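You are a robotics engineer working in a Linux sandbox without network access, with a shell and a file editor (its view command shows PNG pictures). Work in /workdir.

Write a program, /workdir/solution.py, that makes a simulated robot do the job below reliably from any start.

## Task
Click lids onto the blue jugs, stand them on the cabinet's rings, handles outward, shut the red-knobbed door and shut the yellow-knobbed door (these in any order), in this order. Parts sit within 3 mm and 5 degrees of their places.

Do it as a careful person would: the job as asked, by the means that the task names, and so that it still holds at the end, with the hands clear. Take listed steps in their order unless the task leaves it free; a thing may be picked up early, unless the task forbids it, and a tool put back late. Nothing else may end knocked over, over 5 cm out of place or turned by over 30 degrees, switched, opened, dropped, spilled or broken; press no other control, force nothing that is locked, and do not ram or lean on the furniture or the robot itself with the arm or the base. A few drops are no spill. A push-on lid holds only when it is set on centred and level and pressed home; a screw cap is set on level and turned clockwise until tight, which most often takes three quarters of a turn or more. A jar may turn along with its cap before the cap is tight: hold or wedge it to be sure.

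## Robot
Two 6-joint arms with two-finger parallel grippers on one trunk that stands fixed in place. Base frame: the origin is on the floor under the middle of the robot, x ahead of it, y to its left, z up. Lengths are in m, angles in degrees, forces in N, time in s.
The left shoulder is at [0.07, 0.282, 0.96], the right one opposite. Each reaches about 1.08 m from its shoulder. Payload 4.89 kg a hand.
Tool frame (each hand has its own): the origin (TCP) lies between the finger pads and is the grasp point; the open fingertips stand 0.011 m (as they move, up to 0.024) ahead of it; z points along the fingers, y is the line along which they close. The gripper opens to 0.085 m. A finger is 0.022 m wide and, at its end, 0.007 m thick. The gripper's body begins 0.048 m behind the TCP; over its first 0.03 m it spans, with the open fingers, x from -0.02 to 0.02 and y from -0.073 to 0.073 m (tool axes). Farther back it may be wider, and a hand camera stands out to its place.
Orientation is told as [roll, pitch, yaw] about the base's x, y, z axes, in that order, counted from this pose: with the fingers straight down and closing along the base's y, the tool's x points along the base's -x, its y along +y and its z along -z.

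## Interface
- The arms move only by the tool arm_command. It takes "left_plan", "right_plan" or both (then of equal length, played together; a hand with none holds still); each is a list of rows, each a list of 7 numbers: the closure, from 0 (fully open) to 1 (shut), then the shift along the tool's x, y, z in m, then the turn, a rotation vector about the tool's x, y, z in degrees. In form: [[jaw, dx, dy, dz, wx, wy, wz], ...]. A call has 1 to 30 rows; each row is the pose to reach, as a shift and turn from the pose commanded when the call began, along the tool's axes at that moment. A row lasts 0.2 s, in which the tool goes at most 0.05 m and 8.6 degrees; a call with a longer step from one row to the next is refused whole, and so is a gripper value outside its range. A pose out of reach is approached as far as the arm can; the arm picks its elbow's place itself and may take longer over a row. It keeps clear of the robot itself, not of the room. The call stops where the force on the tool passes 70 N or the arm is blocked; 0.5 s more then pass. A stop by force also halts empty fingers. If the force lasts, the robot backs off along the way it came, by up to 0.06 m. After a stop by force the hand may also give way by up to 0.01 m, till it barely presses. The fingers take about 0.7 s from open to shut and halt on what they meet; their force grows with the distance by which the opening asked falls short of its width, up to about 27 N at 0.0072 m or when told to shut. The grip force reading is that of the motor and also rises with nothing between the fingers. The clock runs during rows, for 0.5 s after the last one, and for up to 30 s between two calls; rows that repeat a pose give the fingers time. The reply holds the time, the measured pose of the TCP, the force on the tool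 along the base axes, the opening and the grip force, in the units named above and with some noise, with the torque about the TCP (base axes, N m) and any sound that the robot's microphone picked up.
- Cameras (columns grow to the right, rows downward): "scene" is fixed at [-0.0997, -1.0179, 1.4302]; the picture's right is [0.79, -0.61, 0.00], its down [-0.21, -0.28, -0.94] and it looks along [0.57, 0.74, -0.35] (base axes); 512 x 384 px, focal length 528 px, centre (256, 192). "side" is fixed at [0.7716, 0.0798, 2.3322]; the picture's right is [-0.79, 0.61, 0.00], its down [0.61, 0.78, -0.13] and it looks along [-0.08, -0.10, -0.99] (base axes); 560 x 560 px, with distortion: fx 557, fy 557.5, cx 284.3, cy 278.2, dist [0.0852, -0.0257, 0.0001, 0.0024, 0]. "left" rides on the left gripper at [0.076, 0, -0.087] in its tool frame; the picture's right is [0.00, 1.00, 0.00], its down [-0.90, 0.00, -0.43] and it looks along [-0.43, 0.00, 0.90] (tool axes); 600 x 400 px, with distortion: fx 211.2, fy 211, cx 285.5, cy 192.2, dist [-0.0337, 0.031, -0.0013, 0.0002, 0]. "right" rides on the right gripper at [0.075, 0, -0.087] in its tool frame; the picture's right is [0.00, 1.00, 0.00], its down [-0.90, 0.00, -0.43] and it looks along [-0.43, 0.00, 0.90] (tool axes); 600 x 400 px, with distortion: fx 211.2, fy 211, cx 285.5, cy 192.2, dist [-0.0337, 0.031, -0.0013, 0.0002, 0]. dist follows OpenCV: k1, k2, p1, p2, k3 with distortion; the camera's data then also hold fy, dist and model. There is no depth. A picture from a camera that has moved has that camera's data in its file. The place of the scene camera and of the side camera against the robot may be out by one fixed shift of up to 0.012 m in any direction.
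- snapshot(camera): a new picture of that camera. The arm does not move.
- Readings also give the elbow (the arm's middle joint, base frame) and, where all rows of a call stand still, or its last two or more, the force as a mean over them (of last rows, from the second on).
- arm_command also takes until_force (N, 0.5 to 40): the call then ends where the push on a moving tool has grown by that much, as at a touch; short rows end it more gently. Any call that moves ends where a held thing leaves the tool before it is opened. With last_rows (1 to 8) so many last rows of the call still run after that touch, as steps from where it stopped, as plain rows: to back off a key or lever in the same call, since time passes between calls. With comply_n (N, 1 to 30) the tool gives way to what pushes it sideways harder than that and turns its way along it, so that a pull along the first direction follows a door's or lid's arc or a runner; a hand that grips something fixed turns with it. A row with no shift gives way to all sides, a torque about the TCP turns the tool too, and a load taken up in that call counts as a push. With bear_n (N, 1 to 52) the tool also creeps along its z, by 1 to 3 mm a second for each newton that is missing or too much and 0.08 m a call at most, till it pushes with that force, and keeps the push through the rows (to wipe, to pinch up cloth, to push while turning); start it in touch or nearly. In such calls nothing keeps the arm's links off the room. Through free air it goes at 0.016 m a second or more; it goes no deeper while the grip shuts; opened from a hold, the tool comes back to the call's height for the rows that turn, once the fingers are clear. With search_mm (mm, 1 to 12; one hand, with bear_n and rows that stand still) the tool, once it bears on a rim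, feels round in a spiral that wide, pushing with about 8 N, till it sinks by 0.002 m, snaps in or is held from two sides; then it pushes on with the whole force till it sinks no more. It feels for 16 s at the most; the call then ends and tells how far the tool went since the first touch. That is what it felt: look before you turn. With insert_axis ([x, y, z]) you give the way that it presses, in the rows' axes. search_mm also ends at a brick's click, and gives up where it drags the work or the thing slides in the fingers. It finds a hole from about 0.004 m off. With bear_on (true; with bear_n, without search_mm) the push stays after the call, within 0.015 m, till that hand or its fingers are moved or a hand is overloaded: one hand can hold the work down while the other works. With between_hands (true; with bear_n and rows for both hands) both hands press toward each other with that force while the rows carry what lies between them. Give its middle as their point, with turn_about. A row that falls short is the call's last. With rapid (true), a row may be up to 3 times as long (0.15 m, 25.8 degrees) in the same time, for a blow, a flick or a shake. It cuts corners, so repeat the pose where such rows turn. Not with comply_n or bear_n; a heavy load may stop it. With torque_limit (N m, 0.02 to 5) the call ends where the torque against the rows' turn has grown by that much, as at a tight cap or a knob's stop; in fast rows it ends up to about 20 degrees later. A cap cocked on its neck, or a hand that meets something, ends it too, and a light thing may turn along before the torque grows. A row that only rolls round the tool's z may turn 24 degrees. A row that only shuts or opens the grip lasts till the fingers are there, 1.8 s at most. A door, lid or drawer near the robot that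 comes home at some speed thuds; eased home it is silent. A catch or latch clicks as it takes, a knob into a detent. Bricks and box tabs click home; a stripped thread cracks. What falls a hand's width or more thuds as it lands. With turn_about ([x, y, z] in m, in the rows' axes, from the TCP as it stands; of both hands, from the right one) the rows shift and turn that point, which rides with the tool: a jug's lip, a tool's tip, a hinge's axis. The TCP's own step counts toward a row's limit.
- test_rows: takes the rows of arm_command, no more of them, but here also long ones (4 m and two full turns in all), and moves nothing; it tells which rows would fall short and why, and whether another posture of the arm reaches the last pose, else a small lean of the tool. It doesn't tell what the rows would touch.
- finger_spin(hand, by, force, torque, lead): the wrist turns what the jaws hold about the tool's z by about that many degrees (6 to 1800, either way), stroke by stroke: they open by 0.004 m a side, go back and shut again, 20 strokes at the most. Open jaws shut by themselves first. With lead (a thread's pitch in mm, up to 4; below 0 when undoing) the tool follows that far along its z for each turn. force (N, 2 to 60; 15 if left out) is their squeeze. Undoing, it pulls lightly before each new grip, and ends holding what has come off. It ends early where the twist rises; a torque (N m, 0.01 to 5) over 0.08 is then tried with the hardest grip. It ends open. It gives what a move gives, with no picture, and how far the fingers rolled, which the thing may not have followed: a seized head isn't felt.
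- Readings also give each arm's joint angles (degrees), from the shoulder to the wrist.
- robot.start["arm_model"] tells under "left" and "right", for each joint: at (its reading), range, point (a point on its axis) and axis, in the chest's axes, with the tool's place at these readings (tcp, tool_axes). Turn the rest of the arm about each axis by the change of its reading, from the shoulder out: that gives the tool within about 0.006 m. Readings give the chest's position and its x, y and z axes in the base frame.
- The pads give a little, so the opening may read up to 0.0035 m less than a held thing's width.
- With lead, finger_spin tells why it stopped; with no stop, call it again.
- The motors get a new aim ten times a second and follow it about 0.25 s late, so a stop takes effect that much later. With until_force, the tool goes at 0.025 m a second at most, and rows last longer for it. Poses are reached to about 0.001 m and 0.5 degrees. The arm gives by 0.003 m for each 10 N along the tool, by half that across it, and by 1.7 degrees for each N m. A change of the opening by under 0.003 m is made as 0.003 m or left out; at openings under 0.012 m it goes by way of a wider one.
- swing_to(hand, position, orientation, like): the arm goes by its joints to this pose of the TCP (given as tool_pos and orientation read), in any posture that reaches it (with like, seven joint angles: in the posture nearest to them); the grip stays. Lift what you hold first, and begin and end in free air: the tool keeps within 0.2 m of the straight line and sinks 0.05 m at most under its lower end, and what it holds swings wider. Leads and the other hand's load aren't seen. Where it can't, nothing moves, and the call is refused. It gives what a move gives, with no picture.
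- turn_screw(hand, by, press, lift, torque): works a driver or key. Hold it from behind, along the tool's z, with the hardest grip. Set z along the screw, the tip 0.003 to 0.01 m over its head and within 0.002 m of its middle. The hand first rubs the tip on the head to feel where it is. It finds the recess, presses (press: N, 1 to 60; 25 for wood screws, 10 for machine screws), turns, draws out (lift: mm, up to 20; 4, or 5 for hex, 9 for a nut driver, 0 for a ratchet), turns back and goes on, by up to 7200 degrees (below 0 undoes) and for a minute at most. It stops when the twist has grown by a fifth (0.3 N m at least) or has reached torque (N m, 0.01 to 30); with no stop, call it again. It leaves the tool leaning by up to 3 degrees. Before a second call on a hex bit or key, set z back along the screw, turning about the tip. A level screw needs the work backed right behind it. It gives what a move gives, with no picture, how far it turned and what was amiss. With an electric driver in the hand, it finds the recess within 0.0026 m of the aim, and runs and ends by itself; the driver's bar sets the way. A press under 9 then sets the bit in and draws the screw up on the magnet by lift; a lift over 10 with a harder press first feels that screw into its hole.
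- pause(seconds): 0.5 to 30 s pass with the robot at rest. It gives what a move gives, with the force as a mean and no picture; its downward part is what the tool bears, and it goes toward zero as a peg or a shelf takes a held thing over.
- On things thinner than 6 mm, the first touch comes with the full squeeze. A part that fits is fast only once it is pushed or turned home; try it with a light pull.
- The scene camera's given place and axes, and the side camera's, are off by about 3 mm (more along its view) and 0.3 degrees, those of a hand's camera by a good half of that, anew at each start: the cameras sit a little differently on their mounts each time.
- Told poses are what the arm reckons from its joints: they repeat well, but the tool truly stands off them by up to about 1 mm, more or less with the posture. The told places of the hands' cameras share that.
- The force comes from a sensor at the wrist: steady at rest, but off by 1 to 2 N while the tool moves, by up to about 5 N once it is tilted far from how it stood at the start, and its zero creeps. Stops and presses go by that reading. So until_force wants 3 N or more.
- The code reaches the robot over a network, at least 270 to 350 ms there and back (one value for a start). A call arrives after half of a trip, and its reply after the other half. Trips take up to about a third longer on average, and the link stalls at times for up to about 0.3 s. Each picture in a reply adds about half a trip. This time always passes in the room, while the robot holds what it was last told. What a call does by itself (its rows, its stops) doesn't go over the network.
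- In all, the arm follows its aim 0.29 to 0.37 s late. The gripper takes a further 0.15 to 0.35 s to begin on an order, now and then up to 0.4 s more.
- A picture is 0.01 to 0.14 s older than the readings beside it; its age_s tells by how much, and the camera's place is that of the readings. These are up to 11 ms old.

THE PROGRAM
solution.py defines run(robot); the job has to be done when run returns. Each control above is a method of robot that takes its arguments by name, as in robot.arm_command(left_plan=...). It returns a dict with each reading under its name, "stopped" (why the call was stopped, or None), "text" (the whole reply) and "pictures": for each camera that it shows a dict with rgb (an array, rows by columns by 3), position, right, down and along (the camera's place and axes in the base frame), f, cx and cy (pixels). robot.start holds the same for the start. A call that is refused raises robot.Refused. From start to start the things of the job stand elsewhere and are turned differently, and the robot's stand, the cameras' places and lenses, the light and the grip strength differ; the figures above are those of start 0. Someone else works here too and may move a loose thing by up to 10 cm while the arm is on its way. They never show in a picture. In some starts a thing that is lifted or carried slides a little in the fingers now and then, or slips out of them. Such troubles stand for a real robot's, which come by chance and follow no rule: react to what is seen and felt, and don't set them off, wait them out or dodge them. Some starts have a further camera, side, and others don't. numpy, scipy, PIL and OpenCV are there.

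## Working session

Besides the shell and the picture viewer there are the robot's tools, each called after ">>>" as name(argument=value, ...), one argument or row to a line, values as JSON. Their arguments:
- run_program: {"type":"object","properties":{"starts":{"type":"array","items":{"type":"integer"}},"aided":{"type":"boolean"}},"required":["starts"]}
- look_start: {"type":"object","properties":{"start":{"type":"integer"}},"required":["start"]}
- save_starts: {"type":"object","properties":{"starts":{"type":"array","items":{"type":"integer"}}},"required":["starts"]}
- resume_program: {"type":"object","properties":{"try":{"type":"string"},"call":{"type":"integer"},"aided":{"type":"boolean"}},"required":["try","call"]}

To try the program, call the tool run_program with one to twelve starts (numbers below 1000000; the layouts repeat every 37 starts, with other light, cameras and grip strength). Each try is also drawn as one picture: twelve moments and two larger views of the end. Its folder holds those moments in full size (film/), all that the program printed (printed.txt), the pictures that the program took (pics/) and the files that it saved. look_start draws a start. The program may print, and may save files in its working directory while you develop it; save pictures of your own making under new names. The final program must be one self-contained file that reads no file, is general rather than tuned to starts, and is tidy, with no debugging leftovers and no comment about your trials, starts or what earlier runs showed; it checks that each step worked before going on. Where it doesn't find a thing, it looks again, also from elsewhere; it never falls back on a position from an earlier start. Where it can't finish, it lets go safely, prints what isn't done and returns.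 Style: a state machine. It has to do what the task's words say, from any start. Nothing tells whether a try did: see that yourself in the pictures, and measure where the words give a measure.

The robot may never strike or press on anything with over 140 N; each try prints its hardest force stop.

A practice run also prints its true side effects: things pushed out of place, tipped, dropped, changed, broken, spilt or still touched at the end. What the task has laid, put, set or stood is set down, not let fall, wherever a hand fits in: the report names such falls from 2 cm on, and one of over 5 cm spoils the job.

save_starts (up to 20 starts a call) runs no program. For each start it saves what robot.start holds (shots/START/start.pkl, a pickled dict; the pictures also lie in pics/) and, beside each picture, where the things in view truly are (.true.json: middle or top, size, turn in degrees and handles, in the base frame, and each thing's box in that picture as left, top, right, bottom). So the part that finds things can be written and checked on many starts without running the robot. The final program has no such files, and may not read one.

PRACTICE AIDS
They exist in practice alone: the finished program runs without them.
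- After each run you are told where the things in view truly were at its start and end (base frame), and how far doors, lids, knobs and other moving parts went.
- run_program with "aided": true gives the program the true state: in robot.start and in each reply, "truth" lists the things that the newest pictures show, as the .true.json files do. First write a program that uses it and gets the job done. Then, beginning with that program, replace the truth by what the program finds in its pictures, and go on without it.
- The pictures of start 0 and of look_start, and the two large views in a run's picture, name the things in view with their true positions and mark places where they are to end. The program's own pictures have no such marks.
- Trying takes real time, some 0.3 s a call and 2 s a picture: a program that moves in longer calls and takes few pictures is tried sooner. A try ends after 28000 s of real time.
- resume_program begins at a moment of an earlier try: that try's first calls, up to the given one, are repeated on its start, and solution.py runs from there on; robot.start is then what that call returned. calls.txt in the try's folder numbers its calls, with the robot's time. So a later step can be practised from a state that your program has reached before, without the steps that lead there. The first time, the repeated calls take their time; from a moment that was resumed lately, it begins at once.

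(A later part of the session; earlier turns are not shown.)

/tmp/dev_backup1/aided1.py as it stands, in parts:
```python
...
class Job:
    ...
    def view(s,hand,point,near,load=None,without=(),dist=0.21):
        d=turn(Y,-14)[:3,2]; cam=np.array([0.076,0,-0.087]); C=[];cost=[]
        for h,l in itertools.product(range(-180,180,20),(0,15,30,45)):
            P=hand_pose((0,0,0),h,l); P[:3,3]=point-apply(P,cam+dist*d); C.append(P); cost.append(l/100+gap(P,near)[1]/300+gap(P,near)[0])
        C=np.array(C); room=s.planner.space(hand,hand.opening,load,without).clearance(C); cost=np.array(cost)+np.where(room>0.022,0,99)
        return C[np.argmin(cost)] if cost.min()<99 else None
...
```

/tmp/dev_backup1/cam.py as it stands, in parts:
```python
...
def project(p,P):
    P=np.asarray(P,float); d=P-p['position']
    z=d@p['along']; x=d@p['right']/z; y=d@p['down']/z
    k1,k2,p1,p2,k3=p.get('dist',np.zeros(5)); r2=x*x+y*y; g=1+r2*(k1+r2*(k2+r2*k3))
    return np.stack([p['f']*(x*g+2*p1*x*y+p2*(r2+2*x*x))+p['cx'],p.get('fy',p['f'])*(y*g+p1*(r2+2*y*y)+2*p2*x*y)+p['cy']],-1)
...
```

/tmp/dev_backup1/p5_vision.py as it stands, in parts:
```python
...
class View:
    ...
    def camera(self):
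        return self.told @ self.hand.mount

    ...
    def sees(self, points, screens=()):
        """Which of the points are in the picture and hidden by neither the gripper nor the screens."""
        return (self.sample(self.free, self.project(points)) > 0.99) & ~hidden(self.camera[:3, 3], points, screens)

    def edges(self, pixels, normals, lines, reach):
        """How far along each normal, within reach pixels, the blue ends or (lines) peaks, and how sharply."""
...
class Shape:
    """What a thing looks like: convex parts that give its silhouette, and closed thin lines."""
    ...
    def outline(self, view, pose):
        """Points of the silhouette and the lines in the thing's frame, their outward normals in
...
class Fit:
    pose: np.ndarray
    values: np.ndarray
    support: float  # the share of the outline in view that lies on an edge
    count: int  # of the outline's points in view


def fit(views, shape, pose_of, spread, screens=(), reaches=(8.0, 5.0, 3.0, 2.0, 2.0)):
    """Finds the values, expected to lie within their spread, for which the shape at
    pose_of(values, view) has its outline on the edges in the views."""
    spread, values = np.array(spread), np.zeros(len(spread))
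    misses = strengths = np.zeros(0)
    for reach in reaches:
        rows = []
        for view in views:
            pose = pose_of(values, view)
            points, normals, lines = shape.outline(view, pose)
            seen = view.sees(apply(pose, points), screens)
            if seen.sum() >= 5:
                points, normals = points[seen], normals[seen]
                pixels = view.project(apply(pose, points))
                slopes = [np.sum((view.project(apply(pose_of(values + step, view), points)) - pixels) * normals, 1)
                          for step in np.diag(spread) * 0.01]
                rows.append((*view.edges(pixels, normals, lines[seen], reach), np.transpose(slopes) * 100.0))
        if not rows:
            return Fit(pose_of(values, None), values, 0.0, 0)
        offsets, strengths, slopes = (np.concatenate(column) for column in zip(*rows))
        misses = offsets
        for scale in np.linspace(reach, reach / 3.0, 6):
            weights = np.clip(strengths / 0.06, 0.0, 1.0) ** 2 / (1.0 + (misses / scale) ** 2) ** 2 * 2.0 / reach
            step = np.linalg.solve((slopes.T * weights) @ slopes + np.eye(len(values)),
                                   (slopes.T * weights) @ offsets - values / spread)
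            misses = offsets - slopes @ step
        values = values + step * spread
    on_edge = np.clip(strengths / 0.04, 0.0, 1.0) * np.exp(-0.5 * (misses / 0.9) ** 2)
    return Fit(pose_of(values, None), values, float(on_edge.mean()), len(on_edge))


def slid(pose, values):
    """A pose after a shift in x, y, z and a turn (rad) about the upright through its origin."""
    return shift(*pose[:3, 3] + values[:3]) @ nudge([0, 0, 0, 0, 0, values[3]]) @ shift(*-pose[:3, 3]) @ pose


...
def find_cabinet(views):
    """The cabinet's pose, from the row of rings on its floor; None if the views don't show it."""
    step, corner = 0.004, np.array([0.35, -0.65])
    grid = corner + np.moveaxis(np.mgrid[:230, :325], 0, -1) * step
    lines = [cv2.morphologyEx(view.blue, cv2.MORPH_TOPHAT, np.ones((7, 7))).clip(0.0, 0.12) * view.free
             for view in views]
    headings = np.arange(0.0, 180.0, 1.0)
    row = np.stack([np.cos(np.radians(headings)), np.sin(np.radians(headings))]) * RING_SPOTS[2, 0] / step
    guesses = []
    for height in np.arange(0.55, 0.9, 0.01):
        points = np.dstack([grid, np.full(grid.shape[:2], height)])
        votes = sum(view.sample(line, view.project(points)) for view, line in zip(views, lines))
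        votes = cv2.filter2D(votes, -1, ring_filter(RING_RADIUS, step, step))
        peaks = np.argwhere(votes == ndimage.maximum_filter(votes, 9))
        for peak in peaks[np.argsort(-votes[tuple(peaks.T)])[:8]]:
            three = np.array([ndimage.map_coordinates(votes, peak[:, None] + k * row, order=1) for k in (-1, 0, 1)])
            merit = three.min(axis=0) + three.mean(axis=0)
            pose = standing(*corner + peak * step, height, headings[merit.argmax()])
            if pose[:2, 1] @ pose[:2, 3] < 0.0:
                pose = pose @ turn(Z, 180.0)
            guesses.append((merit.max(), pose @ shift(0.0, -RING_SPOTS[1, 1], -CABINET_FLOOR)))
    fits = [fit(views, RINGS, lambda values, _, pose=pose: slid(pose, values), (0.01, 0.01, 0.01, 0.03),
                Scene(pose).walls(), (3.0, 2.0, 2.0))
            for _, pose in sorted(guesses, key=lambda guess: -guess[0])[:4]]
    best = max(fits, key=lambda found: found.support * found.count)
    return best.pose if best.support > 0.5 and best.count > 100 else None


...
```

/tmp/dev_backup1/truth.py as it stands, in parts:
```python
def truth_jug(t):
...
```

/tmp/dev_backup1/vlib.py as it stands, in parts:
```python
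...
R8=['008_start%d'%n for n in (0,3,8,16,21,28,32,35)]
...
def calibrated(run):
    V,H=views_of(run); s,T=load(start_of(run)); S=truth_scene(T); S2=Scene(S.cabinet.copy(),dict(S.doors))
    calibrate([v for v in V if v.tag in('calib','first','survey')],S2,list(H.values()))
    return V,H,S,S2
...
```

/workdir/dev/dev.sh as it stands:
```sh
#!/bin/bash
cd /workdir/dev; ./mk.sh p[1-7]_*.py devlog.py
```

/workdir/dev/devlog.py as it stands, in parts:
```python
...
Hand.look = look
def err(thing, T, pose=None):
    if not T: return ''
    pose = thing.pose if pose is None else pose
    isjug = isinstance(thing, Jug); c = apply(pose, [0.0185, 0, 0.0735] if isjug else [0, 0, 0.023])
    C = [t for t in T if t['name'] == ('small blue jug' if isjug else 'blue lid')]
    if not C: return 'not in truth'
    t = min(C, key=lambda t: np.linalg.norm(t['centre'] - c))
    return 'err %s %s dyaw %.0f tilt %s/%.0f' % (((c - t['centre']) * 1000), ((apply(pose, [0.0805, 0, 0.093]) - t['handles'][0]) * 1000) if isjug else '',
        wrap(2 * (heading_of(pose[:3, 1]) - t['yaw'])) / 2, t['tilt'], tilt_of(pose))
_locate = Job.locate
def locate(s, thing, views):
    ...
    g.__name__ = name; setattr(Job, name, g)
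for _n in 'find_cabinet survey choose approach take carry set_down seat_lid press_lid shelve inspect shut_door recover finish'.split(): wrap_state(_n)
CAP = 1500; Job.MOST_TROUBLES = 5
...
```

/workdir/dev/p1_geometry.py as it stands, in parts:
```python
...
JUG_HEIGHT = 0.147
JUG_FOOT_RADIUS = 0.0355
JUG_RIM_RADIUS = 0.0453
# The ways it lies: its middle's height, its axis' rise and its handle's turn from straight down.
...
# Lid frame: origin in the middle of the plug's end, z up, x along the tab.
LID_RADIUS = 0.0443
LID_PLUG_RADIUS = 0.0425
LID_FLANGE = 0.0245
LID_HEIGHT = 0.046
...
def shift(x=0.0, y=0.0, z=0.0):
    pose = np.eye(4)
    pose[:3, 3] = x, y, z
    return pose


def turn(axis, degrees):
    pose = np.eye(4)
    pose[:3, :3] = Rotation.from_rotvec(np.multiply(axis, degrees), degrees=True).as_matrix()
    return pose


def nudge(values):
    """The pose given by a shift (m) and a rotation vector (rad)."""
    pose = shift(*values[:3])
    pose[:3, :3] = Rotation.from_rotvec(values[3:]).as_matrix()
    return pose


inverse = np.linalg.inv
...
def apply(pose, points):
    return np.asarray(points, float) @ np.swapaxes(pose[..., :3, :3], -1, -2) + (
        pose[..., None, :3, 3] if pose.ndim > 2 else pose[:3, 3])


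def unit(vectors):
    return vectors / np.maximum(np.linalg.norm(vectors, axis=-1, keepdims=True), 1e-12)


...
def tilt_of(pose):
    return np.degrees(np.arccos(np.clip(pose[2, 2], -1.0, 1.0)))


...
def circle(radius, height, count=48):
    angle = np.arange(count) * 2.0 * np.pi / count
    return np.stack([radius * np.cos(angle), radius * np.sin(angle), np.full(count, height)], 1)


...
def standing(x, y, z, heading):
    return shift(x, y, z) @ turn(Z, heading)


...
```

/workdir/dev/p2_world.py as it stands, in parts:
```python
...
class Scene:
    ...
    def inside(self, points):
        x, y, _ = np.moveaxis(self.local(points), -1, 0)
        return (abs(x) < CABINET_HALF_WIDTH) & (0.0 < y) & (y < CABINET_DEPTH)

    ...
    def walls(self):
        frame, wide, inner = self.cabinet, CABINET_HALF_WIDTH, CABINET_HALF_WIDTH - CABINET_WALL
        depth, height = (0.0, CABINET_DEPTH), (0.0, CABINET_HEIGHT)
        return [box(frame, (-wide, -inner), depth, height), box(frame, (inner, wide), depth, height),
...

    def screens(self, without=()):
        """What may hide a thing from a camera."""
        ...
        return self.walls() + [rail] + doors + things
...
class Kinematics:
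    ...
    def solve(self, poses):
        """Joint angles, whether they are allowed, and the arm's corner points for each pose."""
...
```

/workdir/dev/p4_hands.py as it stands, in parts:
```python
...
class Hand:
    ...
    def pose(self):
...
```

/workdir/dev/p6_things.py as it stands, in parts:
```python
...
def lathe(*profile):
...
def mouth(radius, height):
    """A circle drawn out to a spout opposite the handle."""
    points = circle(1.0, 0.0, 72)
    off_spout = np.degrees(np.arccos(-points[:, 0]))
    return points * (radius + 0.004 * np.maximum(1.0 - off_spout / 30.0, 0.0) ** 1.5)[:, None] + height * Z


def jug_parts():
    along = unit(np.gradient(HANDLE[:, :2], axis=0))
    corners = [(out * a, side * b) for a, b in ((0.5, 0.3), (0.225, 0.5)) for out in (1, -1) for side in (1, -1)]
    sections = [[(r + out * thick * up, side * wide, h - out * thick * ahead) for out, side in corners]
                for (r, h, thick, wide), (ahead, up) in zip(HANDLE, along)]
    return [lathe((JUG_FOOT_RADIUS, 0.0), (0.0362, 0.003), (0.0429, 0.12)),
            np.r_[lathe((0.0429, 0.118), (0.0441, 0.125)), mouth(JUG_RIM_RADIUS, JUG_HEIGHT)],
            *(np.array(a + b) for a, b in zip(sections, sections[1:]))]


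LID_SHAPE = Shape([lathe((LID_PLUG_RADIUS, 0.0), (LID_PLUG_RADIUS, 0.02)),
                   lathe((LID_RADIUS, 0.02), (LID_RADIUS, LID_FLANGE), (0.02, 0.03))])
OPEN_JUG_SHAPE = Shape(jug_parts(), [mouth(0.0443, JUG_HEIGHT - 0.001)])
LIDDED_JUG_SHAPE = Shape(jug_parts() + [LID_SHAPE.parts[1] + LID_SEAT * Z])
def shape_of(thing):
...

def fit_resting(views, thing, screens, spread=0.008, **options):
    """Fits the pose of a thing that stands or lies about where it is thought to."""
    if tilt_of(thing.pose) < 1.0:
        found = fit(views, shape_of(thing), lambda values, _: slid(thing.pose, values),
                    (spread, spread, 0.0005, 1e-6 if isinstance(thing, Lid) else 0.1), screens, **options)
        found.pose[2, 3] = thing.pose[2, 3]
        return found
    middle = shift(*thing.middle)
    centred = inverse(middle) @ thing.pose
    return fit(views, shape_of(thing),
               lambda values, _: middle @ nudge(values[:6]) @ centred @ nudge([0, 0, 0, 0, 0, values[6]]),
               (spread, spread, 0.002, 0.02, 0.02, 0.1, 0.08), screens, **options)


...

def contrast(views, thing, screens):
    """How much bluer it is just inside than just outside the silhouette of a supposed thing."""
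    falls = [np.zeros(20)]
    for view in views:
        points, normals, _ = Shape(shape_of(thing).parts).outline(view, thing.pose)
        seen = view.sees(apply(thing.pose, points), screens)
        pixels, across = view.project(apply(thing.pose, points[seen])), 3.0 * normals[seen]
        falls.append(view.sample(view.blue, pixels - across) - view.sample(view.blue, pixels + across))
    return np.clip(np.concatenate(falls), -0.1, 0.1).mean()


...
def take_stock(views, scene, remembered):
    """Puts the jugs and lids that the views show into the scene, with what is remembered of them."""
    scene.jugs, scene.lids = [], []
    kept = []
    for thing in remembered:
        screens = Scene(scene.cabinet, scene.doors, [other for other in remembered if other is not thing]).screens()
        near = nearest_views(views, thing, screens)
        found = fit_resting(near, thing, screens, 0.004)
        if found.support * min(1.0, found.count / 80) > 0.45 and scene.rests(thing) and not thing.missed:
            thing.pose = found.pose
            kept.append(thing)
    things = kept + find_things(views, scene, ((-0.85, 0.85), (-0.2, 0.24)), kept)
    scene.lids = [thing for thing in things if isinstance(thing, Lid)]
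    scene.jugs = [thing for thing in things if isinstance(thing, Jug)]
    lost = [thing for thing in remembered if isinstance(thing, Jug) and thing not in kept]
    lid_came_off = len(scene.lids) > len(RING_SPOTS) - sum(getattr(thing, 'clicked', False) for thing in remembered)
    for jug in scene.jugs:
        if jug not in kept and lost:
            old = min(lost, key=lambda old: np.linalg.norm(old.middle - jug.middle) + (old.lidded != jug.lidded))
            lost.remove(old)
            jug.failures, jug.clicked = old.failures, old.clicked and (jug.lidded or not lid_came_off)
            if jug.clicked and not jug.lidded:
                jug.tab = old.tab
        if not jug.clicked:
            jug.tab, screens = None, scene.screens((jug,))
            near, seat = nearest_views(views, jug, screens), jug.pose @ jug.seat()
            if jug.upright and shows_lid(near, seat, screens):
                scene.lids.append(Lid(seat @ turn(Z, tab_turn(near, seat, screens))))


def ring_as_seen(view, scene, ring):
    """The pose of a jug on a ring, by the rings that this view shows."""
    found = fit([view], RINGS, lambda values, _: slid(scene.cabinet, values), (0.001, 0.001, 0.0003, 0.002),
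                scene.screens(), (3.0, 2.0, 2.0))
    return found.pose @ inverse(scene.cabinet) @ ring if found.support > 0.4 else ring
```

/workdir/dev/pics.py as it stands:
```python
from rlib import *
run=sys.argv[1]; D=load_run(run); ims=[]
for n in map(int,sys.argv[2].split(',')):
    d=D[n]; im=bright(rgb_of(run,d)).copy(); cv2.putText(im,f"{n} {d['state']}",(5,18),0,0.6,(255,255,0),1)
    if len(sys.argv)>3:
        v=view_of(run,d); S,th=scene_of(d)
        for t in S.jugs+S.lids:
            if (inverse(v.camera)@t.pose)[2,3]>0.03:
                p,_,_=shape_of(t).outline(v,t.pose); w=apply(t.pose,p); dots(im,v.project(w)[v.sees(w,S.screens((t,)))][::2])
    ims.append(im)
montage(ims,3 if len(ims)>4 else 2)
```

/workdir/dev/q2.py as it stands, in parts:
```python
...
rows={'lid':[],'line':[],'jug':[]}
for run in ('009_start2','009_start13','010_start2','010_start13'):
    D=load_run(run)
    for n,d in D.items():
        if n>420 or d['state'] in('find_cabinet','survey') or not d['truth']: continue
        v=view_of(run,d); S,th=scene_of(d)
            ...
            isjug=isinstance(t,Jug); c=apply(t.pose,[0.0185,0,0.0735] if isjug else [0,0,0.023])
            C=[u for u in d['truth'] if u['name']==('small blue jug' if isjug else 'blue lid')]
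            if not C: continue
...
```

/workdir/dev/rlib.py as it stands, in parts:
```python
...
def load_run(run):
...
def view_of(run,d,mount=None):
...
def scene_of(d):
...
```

```bash
cd /workdir/dev; cat > q3.py <<'E'
from rlib import *
def mouth2(radius,height,amp,wid,drop):
    points = circle(1.0, 0.0, 72); off=np.degrees(np.arccos(-points[:, 0])); k=np.maximum(1.0 - off / wid, 0.0) ** 1.5
    return points*(radius+amp*k)[:,None]+(height-drop*k)[:,None]*Z
def lidshape(q): 
    Rp,Rf,hl,ht=q
    return Shape([lathe((Rp,0),(Rp,hl)),lathe((Rf,hl),(Rf,ht),(0.02,0.03))])
HP=jug_parts()[2:]
def jugshape(q):
    r0,r1,r2,r3,r4,rl,hl,amp,wid,drop=q
    return Shape([lathe((r0,0),(r1,0.004),(r2,0.12)),np.r_[lathe((r3,0.12)),mouth2(r4,JUG_HEIGHT,amp,wid*1000,drop)],*HP],[mouth2(rl,hl,amp,wid*1000,drop)])
obs={'Lid':[],'Jug':[]}
for run in ('009_start2','009_start13','010_start2','010_start13'):
    D=load_run(run)
    for n,d in D.items():
        if n>420 or d['state'] in('find_cabinet',) or not d['truth']: continue
        v=view_of(run,d); S,th=scene_of(d)
        for t in S.jugs+S.lids:
            dist=np.linalg.norm(t.middle-v.camera[:3,3]); isjug=isinstance(t,Jug)
            if dist>(0.33 if isjug else 0.2) or tilt_of(t.pose)>4 or S.inside(t.middle) or (isjug and t.lidded): continue
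            c=apply(t.pose,[0.0185,0,0.0735] if isjug else [0,0,0.023])
            C=[u for u in d['truth'] if u['name']==('small blue jug' if isjug else 'blue lid')]
            if not C: continue
            u=min(C,key=lambda u:np.linalg.norm(u['centre']-c))
            if np.linalg.norm(u['centre']-c)>0.012 or u['tilt']>0.5: continue
            P=standing(*t.pose[:2,3],u['centre'][2]-(0.074 if isjug else 0.023),u['yaw']-90)
            obs[type(t).__name__].append((v,P,S.screens((t,))))
for run in R8:
    V,H,S,S2=calibrated(run)
    for v in V:
        if v.tag in('jugtop','jugside'):
            for t in S.jugs:
                if np.linalg.norm(t.middle-v.camera[:3,3])<0.33 and t.upright: obs['Jug'].append((v,t.pose,S.screens((t,))))
for kind,mk,q in (('Lid',lidshape,[.0425,.0447,.0195,.0245]),('Jug',jugshape,[.0355,.0365,.043,.0441,.0453,.0443,.146,.004,.03,0.])):
    q=np.array(q); O=obs[kind]; print(kind,len(O)); q0=q.copy()
    for it in range(4):
        A=np.diag(1/np.where(abs(q0-0.03)<1e-9,0.01,0.002)**2)*30; b=A@(q0-q); sup=[]; sh=mk(q); dsh=[mk(q+1e-4*e) for e in np.eye(len(q))]
        for v,P,scr in O:
            sp=np.array((0.003,0.003,0.0004,0.005))
            f=fit([v],sh,lambda x,_:slid(P,x),sp,scr,(4.,3.,2.,2.))
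            if f.support<0.55 or f.count<70: continue
            sup.append(f.support)
            p,nm,ln=sh.outline(v,f.pose); w=apply(f.pose,p); s=v.sees(w,scr); p,nm,ln,w=p[s],nm[s],ln[s],w[s]; px=v.project(w)
            off,st=v.edges(px,nm,ln,2.0); W=np.clip(st/0.06,0,1)**2/(1+(off/0.8)**2)**2
            Jn=np.transpose([np.sum((v.project(apply(slid(P,f.values+e*0.01),p))-px)*nm,1)*100 for e in np.diag(sp)])
            # shape slopes: nearest vertex displacement
            def verts(s_): return np.concatenate(s_.parts),np.concatenate(list(s_.lines)+[np.zeros((0,3))])
            V0,L0=verts(sh); Js=[]
            dd=np.linalg.norm(p[:,None]-V0,axis=2); wt=1/(dd+1e-4)**4; wt/=wt.sum(1,keepdims=True)
            il=np.linalg.norm(p[:,None]-L0,axis=2).argmin(1) if len(L0) else None
            for s_ in dsh:
                V1,L1=verts(s_); dp=wt@(V1-V0)
                if len(L0): dp=np.where(ln[:,None],(L1-L0)[il],dp)
                Js.append(np.sum((v.project(apply(f.pose,p+dp))-px)*nm,1)/1e-4)
            Js=np.transpose(Js); N=np.linalg.inv((Jn.T*W)@Jn+np.eye(4)); C=(Js.T*W)@Jn
            A+=(Js.T*W)@Js-C@N@C.T; b+=(Js.T*W)@off-C@N@((Jn.T*W)@off-f.values/sp)
        q=q+np.linalg.solve(A,b); print(len(sup),'%.3f'%np.mean(sup),q*1000)
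E
time python3 q3.py
```

```text
Lid 154
143 0.849 [42.46 44.69 20.03 24.87]
146 0.846 [42.44 44.66 20.32 25.02]
148 0.842 [42.44 44.64 20.49 25.08]
149 0.841 [42.44 44.64 20.61 25.1 ]
Jug 104
86 0.761 [ 35.59  36.84  43.27  44.3   45.39  44.34 146.12   4.2   30.56   0.11]
88 0.770 [ 35.51  37.09  43.32  44.44  45.43  44.35 146.19   4.34  30.65   0.18]
89 0.773 [ 35.46  37.21  43.28  44.55  45.44  44.36 146.23   4.42  30.62   0.22]
89 0.775 [ 35.41  37.27  43.24  44.63  45.44  44.36 146.25   4.47  30.54   0.24]
real	0m50.665s
user	0m48.845s
sys	0m1.831s
```

```bash
cd /workdir/dev; python3 - <<'E'
import re
s=open('p1_geometry.py').read()
s=s.replace("JUG_RIM_RADIUS = 0.0453","JUG_RIM_RADIUS = 0.0454").replace("LID_RADIUS = 0.0443","LID_RADIUS = 0.0446").replace("LID_FLANGE = 0.0245","LID_FLANGE = 0.025")
open('p1_geometry.py','w').write(s)
s=open('p6_things.py').read()
s=s.replace("radius + 0.004 *","radius + 0.0045 *")
s=s.replace("(0.0362, 0.003), (0.0429, 0.12))","(0.0371, 0.004), (0.0432, 0.12))").replace("lathe((0.0429, 0.118), (0.0441, 0.125))","lathe((0.0432, 0.118), (0.0445, 0.12))")
s=s.replace("(LID_PLUG_RADIUS, 0.02))","(LID_PLUG_RADIUS, 0.0205))").replace("lathe((LID_RADIUS, 0.02),","lathe((LID_RADIUS, 0.0205),").replace("mouth(0.0443, JUG_HEIGHT - 0.001)","mouth(0.0444, JUG_HEIGHT - 0.0008)")
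open('p6_things.py','w').write(s)
E
python3 pics.py 010_start2 207,210,212,214 o
```

```text
(no output)
```

View /workdir/dev/t.png

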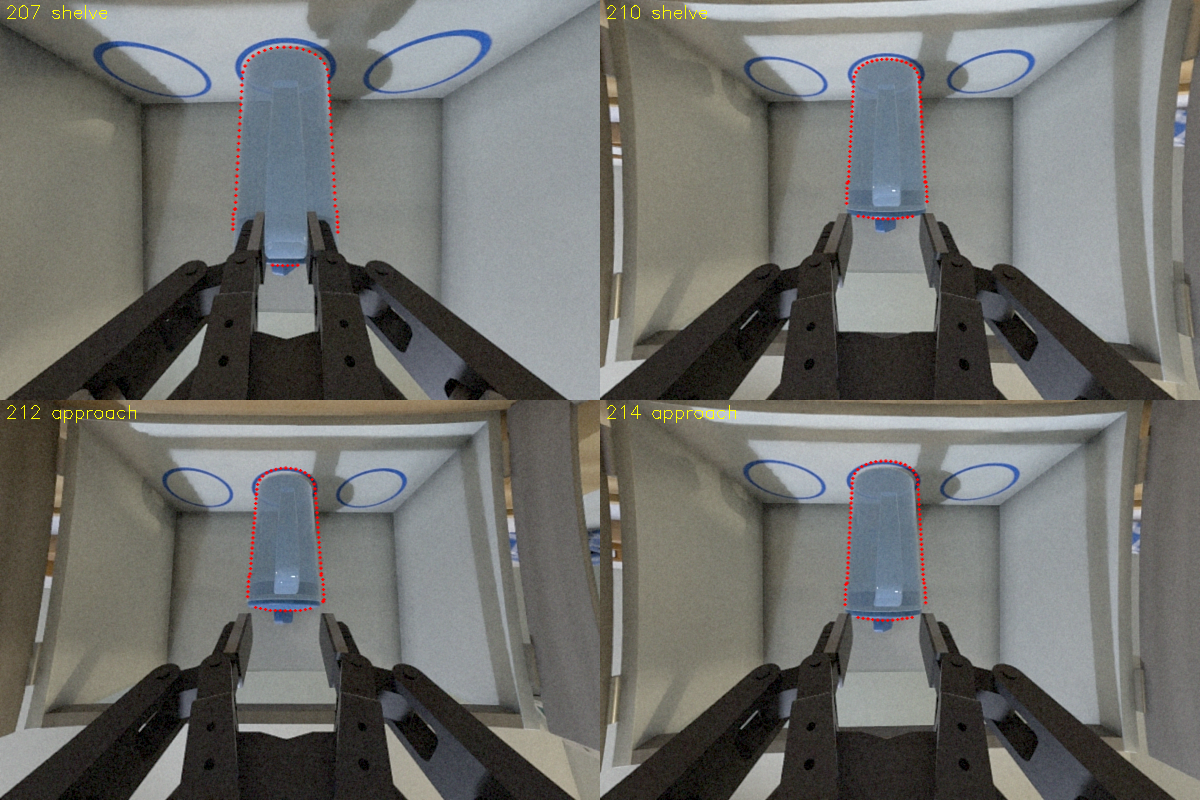

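```bash
cd /workdir/dev; python3 - <<'E'
s=open('p5_vision.py').read()
s=s.replace('''    support: float  # the share of the outline in view that lies on an edge
    count: int  # of the outline's points in view


def fit(views, shape, pose_of, spread, screens=(), reaches=(8.0, 5.0, 3.0, 2.0, 2.0)):''','''    support: float  # the share of the outline in view that lies on an edge
    points: np.ndarray  # of the outline in view, in the thing's frame

    @property
    def count(self):
        return len(self.points)


# How many pixels from the outline the rounds of a fit look for edges.
WIDE, NEAR, NARROW = (8.0, 5.0, 3.0, 2.0, 2.0), (3.0, 2.0, 2.0), (2.0, 2.0, 2.0)


def fit(views, shape, pose_of, spread, screens=(), reaches=WIDE):''')
s=s.replace("    misses = strengths = np.zeros(0)\n    for reach in reaches:","    for reach in reaches:")
s=s.replace("rows.append((*view.edges(pixels, normals, lines[seen], reach), np.transpose(slopes) * 100.0))","rows.append((*view.edges(pixels, normals, lines[seen], reach), np.transpose(slopes) * 100.0, points))")
s=s.replace("values, 0.0, 0)","values, 0.0, np.zeros((0, 3)))").replace("offsets, strengths, slopes = (","offsets, strengths, slopes, points = (").replace("float(on_edge.mean()), len(on_edge))","float(on_edge.mean()), points)")
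s=s.replace("Scene(pose).walls(), (3.0, 2.0, 2.0))","Scene(pose).walls(), NEAR)")
open('p5_vision.py','w').write(s)
s=open('p6_things.py').read()
a=s.index("def fit_resting"); b=s.index("def contrast")
s=s[:a]+'''def fit_resting(views, thing, screens, reaches=WIDE, spread=0.008):
    """Fits the pose of a thing that stands or lies about where it is thought to."""
    if tilt_of(thing.pose) > 1.0:
        middle = shift(*thing.middle)
        centred = inverse(middle) @ thing.pose
        return fit(views, shape_of(thing),
                   lambda values, _: middle @ nudge(values[:6]) @ centred @ nudge([0, 0, 0, 0, 0, values[6]]),
                   (spread, spread, 0.002, 0.02, 0.02, 0.1, 0.08), screens, reaches)
    found = fit(views, shape_of(thing), lambda values, _: slid(thing.pose, values),
                (spread, spread, 0.0005, 1e-6 if isinstance(thing, Lid) else 0.1), screens, reaches)
    shows_handle = np.sum(found.points[:, 0] > 0.06) >= 6
    found.pose = slid(thing.pose, found.values * [1, 1, 0, shows_handle])
    return found


def fit_again(views, thing, screens):
    """Fits a resting thing close to its known pose, or farther off where that is clearly better."""
    close, far = (fit_resting(views, thing, screens, reaches) for reaches in (NARROW, WIDE))
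    return far if far.support > close.support + 0.02 else close


def fit_held(view, thing, screens):
    """Fits the pose of a thing in the fingers, in which it may have slid down or swung."""
    def attempt(spread, reaches, sunk=0.0, swung=0.0):
        held = turn(Y, swung) @ inverse(view.tool) @ shift(z=-sunk) @ thing.pose
        return fit([view], shape_of(thing), lambda values, _: view.tool @ nudge(values) @ held,
                   spread, screens, reaches)

    twist = 0.004 if isinstance(thing, Lid) else 0.015
    still = max((attempt((0.002, 0.001, 0.001, twist, 0.004, twist), reaches) for reaches in (NARROW, WIDE)),
                key=lambda found: found.support)
    slipped = max((attempt((0.004, 0.001, 0.004, twist, 0.06, twist), WIDE, sunk, swung)
                   for sunk, swung in ((0.0, 0.0), (0.006, 0.0), (0.012, 0.0), (0.002, 10.0), (0.002, -10.0))),
                  key=lambda found: found.support)
    return slipped if slipped.support > still.support + 0.05 else still


'''+s[b:]
s=s.replace("found = fit_resting(near, thing, screens, 0.004)","found = fit_again(near, thing, screens)").replace("scene.screens(), (3.0, 2.0, 2.0))","scene.screens(), NEAR)")
open('p6_things.py','w').write(s)
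E
cat > q2.py <<'E'
from rlib import *
src=open('devlog.py').read(); exec(src[src.index('def err('):src.index('_locate =')])
np.set_printoptions(precision=1, suppress=True, linewidth=200)
run=sys.argv[1]; D=load_run(run)
for n,d in D.items():
    if n>int(sys.argv[2]) or d['state'] in('find_cabinet','survey'): continue
    v=view_of(run,d); S,th=scene_of(d); scr=S.screens((th,))
    if d['load']==d['thing']:
        f=fit_held(v,th,scr); print(n,d['state'],'held',type(th).__name__,'%.2f'%f.support,err(th,d['truth'],f.pose))
        if d['state']=='seat_lid':
            j=min(S.jugs,key=lambda j:np.linalg.norm((j.middle-th.middle)[:2])); f=fit_again([v],j,S.screens((j,))); print('        jug %.2f %d'%(f.support,f.count),err(j,d['truth'],f.pose))
    elif th is not None:
        f=fit_again([v],th,scr); print(n,d['state'],'rest',type(th).__name__,'%.2f'%f.support,err(th,d['truth'],f.pose))
E
python3 q2.py 010_start2 250
```

```text
43 approach rest Lid 0.97 err [-1.7  0.3 -0.2]  dyaw 1 tilt 0/0
45 approach rest Lid 0.86 err [-1.3  0.4 -0.2]  dyaw 1 tilt 0/0
48 take rest Lid 0.87 err [-1.5  0.6 -0.2]  dyaw 1 tilt 0/0
51 take held Lid 0.88 err [-1.1 -0.  -0.1]  dyaw 0 tilt 0/0
54 carry held Lid 0.80 err [-0.4 -0.5 -0.3]  dyaw -0 tilt 1/1
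55 seat_lid held Lid 0.75 err [-0.5 -0.7  0. ]  dyaw -0 tilt 1/1
        jug 0.85 43 err [-0.5  0.3 -0.7] [-0.9  0.2 -0.2] dyaw -1 tilt 0/0
57 seat_lid held Lid 0.73 err [-0.9 -1.1  0.3]  dyaw -1 tilt 1/1
        jug 0.93 93 err [-0.2 -0.1 -0.7] [-0.6 -0.2 -0.2] dyaw -1 tilt 0/0
59 seat_lid held Lid 0.75 err [-0.5 -1.1 -0.2]  dyaw -0 tilt 2/0
        jug 0.85 41 err [-0.3  0.3 -0.7] [-0.7  0.2 -0.2] dyaw -1 tilt 0/0
73 approach rest Lid 0.98 err [-1.6 -0.5 -0.2]  dyaw -1 tilt 0/0
75 approach rest Lid 0.90 err [-1.4  0.2 -0.2]  dyaw -1 tilt 0/0
78 take rest Lid 0.84 err [-1.2  0.2 -0.2]  dyaw -1 tilt 0/0
81 take held Lid 0.94 err [-0.6 -0.1 -0.9]  dyaw 0 tilt 0/0
85 carry held Lid 0.86 err [-0.4  0.7 -0.5]  dyaw 1 tilt 0/0
86 seat_lid held Lid 0.85 err [-0.4  0.8 -0.6]  dyaw 2 tilt 0/0
        jug 0.87 80 err [-0.8  0.5 -0.7] [-1.2  1.3 -0.2] dyaw 1 tilt 0/0
88 seat_lid held Lid 0.86 err [-0.2  0.6 -0.5]  dyaw 2 tilt 0/0
        jug 0.83 145 err [-0.3 -0.2 -0.7] [-0.2 -0.2 -0.2] dyaw 0 tilt 0/0
90 seat_lid held Lid 0.85 err [ 0.2  0.7 -0.9]  dyaw 2 tilt 0/0
        jug 0.88 81 err [-0.7  0.5 -0.7] [-0.8  0.7 -0.2] dyaw 0 tilt 0/0
96 seat_lid held Lid 0.83 err [-0.4  0.6 -0.5]  dyaw 1 tilt 0/0
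        jug 0.89 79 err [-0.6 -0.1 -0.7] [ 0.2 -1.2 -0.2] dyaw -1 tilt 0/0
98 seat_lid held Lid 0.86 err [-0.7  0.9 -1.1]  dyaw 1 tilt 1/0
        jug 0.85 146 err [-0.2 -0.1 -0.7] [-0.1 -0.1 -0.2] dyaw 0 tilt 0/0
100 seat_lid held Lid 0.83 err [-0.4  0.5 -0.2]  dyaw 1 tilt 0/0
        jug 0.88 81 err [-0.4  0.2 -0.7] [-0.4  0.3 -0.2] dyaw 0 tilt 0/0
106 seat_lid held Lid 0.86 err [-0.4  0.6 -0.6]  dyaw 2 tilt 0/0
        jug 0.88 82 err [-0.3 -0.1 -0.7] [ 0.6 -1.5 -0.2] dyaw -1 tilt 0/0
108 seat_lid held Lid 0.87 err [-0.6  0.3 -0.7]  dyaw 2 tilt 0/0
        jug 0.86 107 err [-0.5  0.3 -0.7] [ 0.4 -1.1 -0.2] dyaw -1 tilt 0/0
110 seat_lid held Lid 0.84 err [-0.3  0.  -0.6]  dyaw 2 tilt 0/0
        jug 0.87 80 err [-0.4 -0.3 -0.7] [ 0.6 -1.9 -0.2] dyaw -2 tilt 0/0
127 approach rest Lid 0.97 err [ 0.7  0.6 -0.2]  dyaw 1 tilt 0/0
130 approach rest Lid 0.86 err [ 0.7  0.2 -0.2]  dyaw 1 tilt 0/0
133 take rest Lid 0.83 err [ 1.  -0.1 -0.2]  dyaw 1 tilt 0/0
136 take held Lid 0.90 err [0.8 0.3 0.6]  dyaw 0 tilt 0/0
140 carry held Lid 0.55 err [ 0.6  0.4 -0.3]  dyaw 1 tilt 0/0
141 seat_lid held Lid 0.56 err [ 0.6  0.4 -0.3]  dyaw 1 tilt 0/1
        jug 0.59 179 err [-1.1 -0.2 -0.7] [ 0.3 -0.7 -0.2] dyaw 1 tilt 0/0
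143 seat_lid held Lid 0.69 err [ 1.5  0.9 -1.5]  dyaw 1 tilt 0/0
        jug 0.80 164 err [-1.5  0.4 -0.7] [-1.2  0.5 -0.2] dyaw -1 tilt 0/0
145 seat_lid held Lid 0.62 err [ 0.4  1.7 -1.4]  dyaw 1 tilt 1/1
        jug 0.59 177 err [-1.1  0.3 -0.7] [ 0.1 -0.1 -0.2] dyaw 0 tilt 0/0
164 approach rest Jug 0.90 err [-1.  -0.2 -0.7] [-0.9 -0.3 -0.2] dyaw -0 tilt 0/0
166 approach rest Jug 0.89 err [-0.4  0.8 -0.7] [-0.1  0.5 -0.2] dyaw -0 tilt 0/0
169 take rest Jug 0.82 err [-0.5  0.4 -0.7] [-0.2  0.2 -0.2] dyaw -0 tilt 0/0
172 take held Jug 0.90 err [-0.3  0.2 -0.5] [-0.8  0.6 -0.1] dyaw -0 tilt 0/0
177 carry held Jug 0.93 err [ 0.3 -0.6 -0.9] [-0.7 -0.3  0.2] dyaw 0 tilt 5/5
182 set_down rest Jug 0.87 err [ 0.7 -0.5 -0.7] [ 0.3 -0.5 -0.2] dyaw -0 tilt 0/0
188 approach rest Jug 0.92 err [-0.2 -1.6 -0.7] [-0.7 -1.6 -0.2] dyaw -0 tilt 0/0
191 approach rest Jug 0.71 err [-0.8  0.6 -0.7] [-1.3  0.6 -0.2] dyaw -1 tilt 0/0
194 take rest Jug 0.61 err [ 0.  -0.1 -0.7] [-0.5 -0.1 -0.2] dyaw -1 tilt 0/0
197 take held Jug 0.60 err [-0.2  0.2  0.9] [-1.   0.1  0.4] dyaw -0 tilt 0/1
199 carry held Jug 0.68 err [ 1.7  2.5 -2.8] [ 2.6  1.3 -4.7] dyaw 1 tilt 0/1
204 shelve held Jug 0.77 err [ 2.   3.  -2.6] [ 2.5  1.6 -4.6] dyaw 1 tilt 1/0
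207 shelve held Jug 0.68 err [ 2.6  2.3 -2.7] [ 4.4  0.3 -3.2] dyaw 2 tilt 0/1
210 shelve rest Jug 0.79 err [ 1.5  1.3 -1.1] [ 3.2 -0.  -0.6] dyaw 1 tilt 0/0
212 approach rest Jug 0.54 err [-8.3 -5.7 -1.1] [-5.7 -8.  -0.6] dyaw 3 tilt 0/0
214 approach rest Jug 0.53 err [-7.4 -5.5 -1.1] [-4.  -8.5 -0.6] dyaw 4 tilt 0/0
217 take rest Jug 0.46 err [-3.  -7.1 -1.1] [-0.1 -9.7 -0.6] dyaw 3 tilt 0/0
221 take held Jug 0.70 err [ 1.9  3.3 -3.8] [ 3.   1.5 -7.1] dyaw 2 tilt 0/3
223 carry held Jug 0.67 err [ 1.4  2.1 -4.2] [ 2.2 -0.4 -7.5] dyaw 2 tilt 4/0
228 shelve held Jug 0.81 err [ 2.2  3.2 -4. ] [ 3.2  1.  -7.3] dyaw 2 tilt 4/1
231 shelve held Jug 0.70 err [ 1.7  2.4 -2.1] [ 1.8  0.7 -4.3] dyaw 2 tilt 3/0
233 shelve held Jug 0.77 err [ 2.4  2.7 -3.6] [ 4.1  1.9 -6.5] dyaw 1 tilt 0/3
236 shelve held Jug 0.63 err [ 1.8  2.  -0.4] [ 4.1 -0.2 -0.3] dyaw 3 tilt 0/0
238 shelve held Jug 0.71 err [ 2.1  1.8 -1.5] [ 4.  -0.8 -1.2] dyaw 3 tilt 0/0
241 shelve held Jug 0.69 err [-0.3  0.3  0.1] [ 1.8 -1.6  0.3] dyaw 3 tilt 0/0
244 shelve rest Jug 0.82 err [ 2.2  1.2 -1.1] [ 3.9 -1.2 -0.6] dyaw 3 tilt 0/0
246 approach rest Jug 0.52 err [-7.2 -4.5 -1.1] [-5.5 -6.9 -0.6] dyaw 3 tilt 0/0
248 approach rest Jug 0.54 err [-6.8 -4.4 -1.1] [-5.2 -6.8 -0.6] dyaw 3 tilt 0/0
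```

```bash
cd /workdir/dev; cat > q.py <<'E'
from rlib import *
R=[]
for run in ('009_start2','009_start13','010_start2','010_start13'):
    D=load_run(run)
    for n,d in D.items():
        if n>520 or d['state'] in('find_cabinet','survey') or not d['truth']: continue
        S,t=scene_of(d)
        if not isinstance(t,Jug) or not t.lidded or tilt_of(t.pose)>5: continue
        c=apply(t.pose,[0.0185,0,0.0735]); C=[u for u in d['truth'] if u['name']=='small blue jug']
        if not C: continue
        u=min(C,key=lambda u:np.linalg.norm(u['centre']-c))
        if np.linalg.norm(u['centre']-c)>0.012 or u['tilt']>0.5: continue
        v=view_of(run,d); P=truth_jug(u); scr=S.screens((t,)); sh=shape_of(t)
        f=fit([v],sh,lambda x,_:slid(P,x),(0.0003,0.0003,0.0002,1e-5),scr,NARROW)
        p,nm,ln=sh.outline(v,f.pose); w=apply(f.pose,p); s=v.sees(w,scr); p,nm,w=p[s],nm[s],w[s]
        off,st=v.edges(v.project(w),nm,ln[s],2.0); z=apply(inverse(v.camera),w)[:,2]; mm=off*z/211*1000
        r=np.hypot(*p[:,:2].T); out=[]
        for lo,hi in ((-1,.002),(.002,.008),(.008,.03),(.03,.06),(.06,.09),(.09,.117),(.117,.14),(.14,.2)):
            m=(p[:,2]>=lo)&(p[:,2]<hi)&(r<0.051)&(st>0.04); out.append('%5.1f'%mm[m].mean() if m.sum()>3 else '     ')
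        print(run,n,d['state'][:5],'elev %3.0f'%np.degrees(np.arcsin(unit(v.camera[:3,3]-t.middle)[2])),'%.2f'%f.support,' '.join(out),f.values[:3]*1000)
E
python3 q.py | awk 'NR%2==1' | head -60
```

```text
010_start2 164 appro elev  76 0.88         0.9                          -0.1   0.1 [-0.74 -0.13 -0.05]
010_start2 169 take elev  84 0.81                                            -0.0 [-0.46  0.46 -0.32]
010_start2 182 set_d elev  81 0.85                                            -0.1 [ 0.62 -0.49 -0.03]
010_start2 191 appro elev  13 0.68  -0.1  -0.9  -1.2  -0.9  -1.3  -1.2  -0.3   0.1 [-0.21  0.18  0.15]
010_start2 197 take elev   9 0.47  -0.6        -0.0  -0.8  -1.0  -0.2  -0.6   1.1 [-0.24  0.51  0.32]
010_start2 207 shelv elev   9 0.57  -0.4        -0.5  -0.8  -0.5  -0.3   0.0       [0.07 0.46 0.16]
010_start2 212 appro elev  20 0.64  -0.9        -0.3  -0.7  -1.0  -0.4  -0.2  -1.0 [ 0.02  0.17 -0.06]
010_start2 217 take elev   9 0.63  -0.4        -0.6  -0.6  -0.5  -0.3         0.2 [0.07 0.21 0.16]
010_start2 233 shelv elev  10 0.60  -0.6  -0.8  -0.8  -0.5  -0.3  -0.3  -0.1       [0.16 0.48 0.24]
010_start2 238 shelv elev  10 0.66  -0.4  -0.9  -0.6  -0.4  -0.5  -0.3  -0.2   1.0 [0.11 0.51 0.27]
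010_start2 244 shelv elev  14 0.68  -0.8        -0.1  -0.8  -0.8  -0.6  -0.5  -0.1 [0.01 0.25 0.01]
010_start2 248 appro elev  13 0.66  -1.0        -0.2  -0.7  -0.8  -0.6  -0.5   0.1 [-0.03  0.26  0.08]
010_start2 256 take elev  10 0.56  -0.2  -1.5        -0.6  -0.8  -0.4  -0.3   1.2 [0.29 0.28 0.22]
010_start2 275 shelv elev   8 0.43              -0.5  -0.8  -0.6  -0.1  -0.6   0.8 [-0.15  0.28  0.04]
010_start2 281 shelv elev   8 0.55  -0.4        -0.4  -0.4  -0.6  -0.1   0.1   0.7 [-0.35  0.72  0.2 ]
010_start2 286 appro elev  20 0.59  -1.4         0.2  -0.3  -0.6  -0.5  -0.5  -0.9 [-0.25  0.35 -0.09]
010_start2 291 take elev   9 0.61  -0.3        -0.2  -0.5  -0.5  -0.2         0.5 [-0.22  0.42  0.2 ]
010_start2 307 shelv elev   9 0.62  -0.4        -0.5  -0.7  -0.6  -0.2  -0.2   1.2 [0.15 0.4  0.22]
010_start2 312 appro elev  20 0.62  -1.3         0.3  -0.6  -0.7  -0.2  -0.1  -1.1 [ 0.06  0.08 -0.07]
010_start2 317 take elev  10 0.61  -0.5        -0.8  -0.7  -0.6  -0.3         0.2 [0.08 0.45 0.28]
010_start2 338 shelv elev  14 0.62  -0.3        -0.1  -0.5  -0.4  -0.1  -0.1   0.7 [-0.35  0.67  0.15]
010_start2 346 shelv elev  19 0.72  -0.6        -0.2  -0.3  -0.9  -0.4  -0.5  -0.8 [ 0.03  0.22 -0.08]
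010_start2 350 appro elev  13 0.69  -0.8        -0.5  -0.8  -0.7  -0.8  -0.5   0.0 [0.12 0.13 0.12]
010_start2 357 take elev   9 0.54  -0.2  -0.7        -0.2  -0.7  -0.3  -0.3       [-0.19  0.45  0.09]
010_start2 377 shelv elev  13 0.67  -0.1        -0.5  -0.2  -0.5  -0.2   0.1   0.9 [-0.02  0.23  0.08]
010_start2 382 appro elev  20 0.71  -0.8         0.2  -0.5  -0.6  -0.5  -0.3  -0.8 [ 0.1   0.11 -0.05]
010_start2 387 take elev   9 0.64  -0.4        -0.4  -0.6  -0.4  -0.1         0.2 [-0.    0.31  0.17]
010_start2 401 shelv elev  12 0.58  -0.5        -0.6  -0.4  -0.5  -0.4  -0.2   1.2 [-0.11  0.33  0.08]
010_start2 406 appro elev  20 0.60  -1.6        -0.4  -0.6  -0.6  -0.6  -0.5  -1.0 [-0.01  0.15 -0.09]
010_start2 411 take elev   9 0.60  -0.6        -0.8  -0.7  -0.6  -0.3         0.4 [-0.02  0.38  0.29]
010_start2 427 shelv elev   6 0.50  -0.7        -0.6  -0.7  -0.7  -0.4  -0.4   0.6 [0.04 0.54 0.27]
010_start2 439 shelv elev   7 0.39  -1.1        -0.3  -0.8  -0.4  -0.3  -0.3       [0.08 0.27 0.14]
010_start2 444 appro elev  20 0.63  -1.1        -0.2  -0.4  -0.8  -0.6  -0.2  -1.0 [-0.09  0.29 -0.05]
010_start2 449 take elev   9 0.55  -0.7        -0.6  -0.5  -0.4  -0.4         0.4 [-0.22  0.35  0.22]
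010_start2 465 shelv elev   8 0.64  -0.3        -0.7  -0.8  -0.4  -0.2   0.1   0.4 [-0.13  0.56  0.21]
010_start2 473 shelv elev  13 0.72  -0.6        -0.4  -0.6  -0.3  -0.7  -0.5  -0.1 [-0.08  0.33  0.07]
010_start2 477 appro elev  13 0.68  -1.1        -0.2  -0.5  -0.6  -0.5  -0.3  -0.1 [0.03 0.28 0.04]
010_start2 502 shelv elev  10 0.59  -0.5        -0.3  -0.5  -0.5  -0.3  -0.3   0.8 [0.16 0.29 0.16]
010_start2 507 appro elev  20 0.55  -1.6        -0.4  -0.6  -0.6  -0.5  -0.7  -1.2 [-0.22  0.28 -0.08]
010_start2 512 take elev   9 0.59  -0.4        -0.6  -0.5  -0.7  -0.3         0.3 [-0.19  0.47  0.17]
010_start13 189 appro elev  76 0.90        -0.5                          -0.1   0.2 [-0.21 -0.67  0.07]
010_start13 195 take elev  75 0.78                                             0.0 [ 0.69 -0.55  0.36]
010_start13 203 carry elev  75 0.87                                             0.1 [-1.23 -1.12  0.43]
010_start13 216 appro elev  76 0.83                                      -0.3   0.2 [-0.59 -0.8  -0.03]
010_start13 222 take elev   9 0.58  -0.1  -0.8  -0.7  -0.5  -0.4  -0.0         1.2 [-0.75  0.35  0.15]
010_start13 227 carry elev   8 0.63  -0.2  -0.5  -1.0  -0.2  -0.4  -0.3  -0.3       [0.07 0.57 0.19]
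010_start13 240 shelv elev  12 0.82  -0.3        -0.0  -0.2  -0.4  -0.0   0.2   0.7 [-0.01  0.16  0.22]
010_start13 244 appro elev  13 0.84  -0.2         0.0  -0.4  -0.4   0.0   0.1   0.5 [-0.09  0.18  0.19]
010_start13 251 take elev   9 0.71  -0.3  -0.5  -0.6  -0.2  -0.2  -0.2   0.1       [0.25 0.36 0.24]
010_start13 266 shelv elev  12 0.75  -0.9        -0.2  -0.4  -0.5  -0.4  -0.0   0.5 [-0.07  0.24  0.21]
010_start13 270 appro elev  13 0.78  -0.9        -0.2  -0.5  -0.5  -0.1  -0.2   0.3 [0.17 0.08 0.23]
010_start13 300 appro elev  55 0.76         0.4   0.3   0.2   0.1   0.5  -0.2  -0.3 [-0.51  0.35 -0.12]
010_start13 306 take elev  52 0.68         0.5   0.3  -0.0  -0.1   0.3  -0.0   0.1 [-0.3   0.43  0.14]
010_start13 317 set_d elev  55 0.81         0.0  -0.3  -1.1   0.0   0.3  -0.4  -0.3 [-0.92 -0.64 -0.07]
010_start13 323 appro elev  12 0.59  -0.0  -0.7  -1.1  -1.0  -0.3   0.2   0.0   0.9 [0.08 0.04 0.17]
010_start13 329 take elev   8 0.48  -0.4  -0.9  -0.7  -0.4   0.3  -0.0   0.1       [ 0.51 -0.12  0.3 ]
010_start13 348 shelv elev  10 0.77  -0.2        -0.0  -0.0  -0.3  -0.1  -0.2   0.8 [0.1  0.01 0.1 ]
010_start13 378 shelv elev   8 0.80  -0.2         0.0   0.1   0.1  -0.0  -0.1       [-0.03  0.14  0.07]
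010_start13 387 shelv elev  13 0.86  -0.4   0.3   0.2  -0.1  -0.1  -0.1  -0.0   0.6 [0.03 0.07 0.23]
010_start13 412 shelv elev  12 0.85  -0.2        -0.0   0.1  -0.4  -0.2  -0.1   0.6 [-0.08  0.15  0.17]
```

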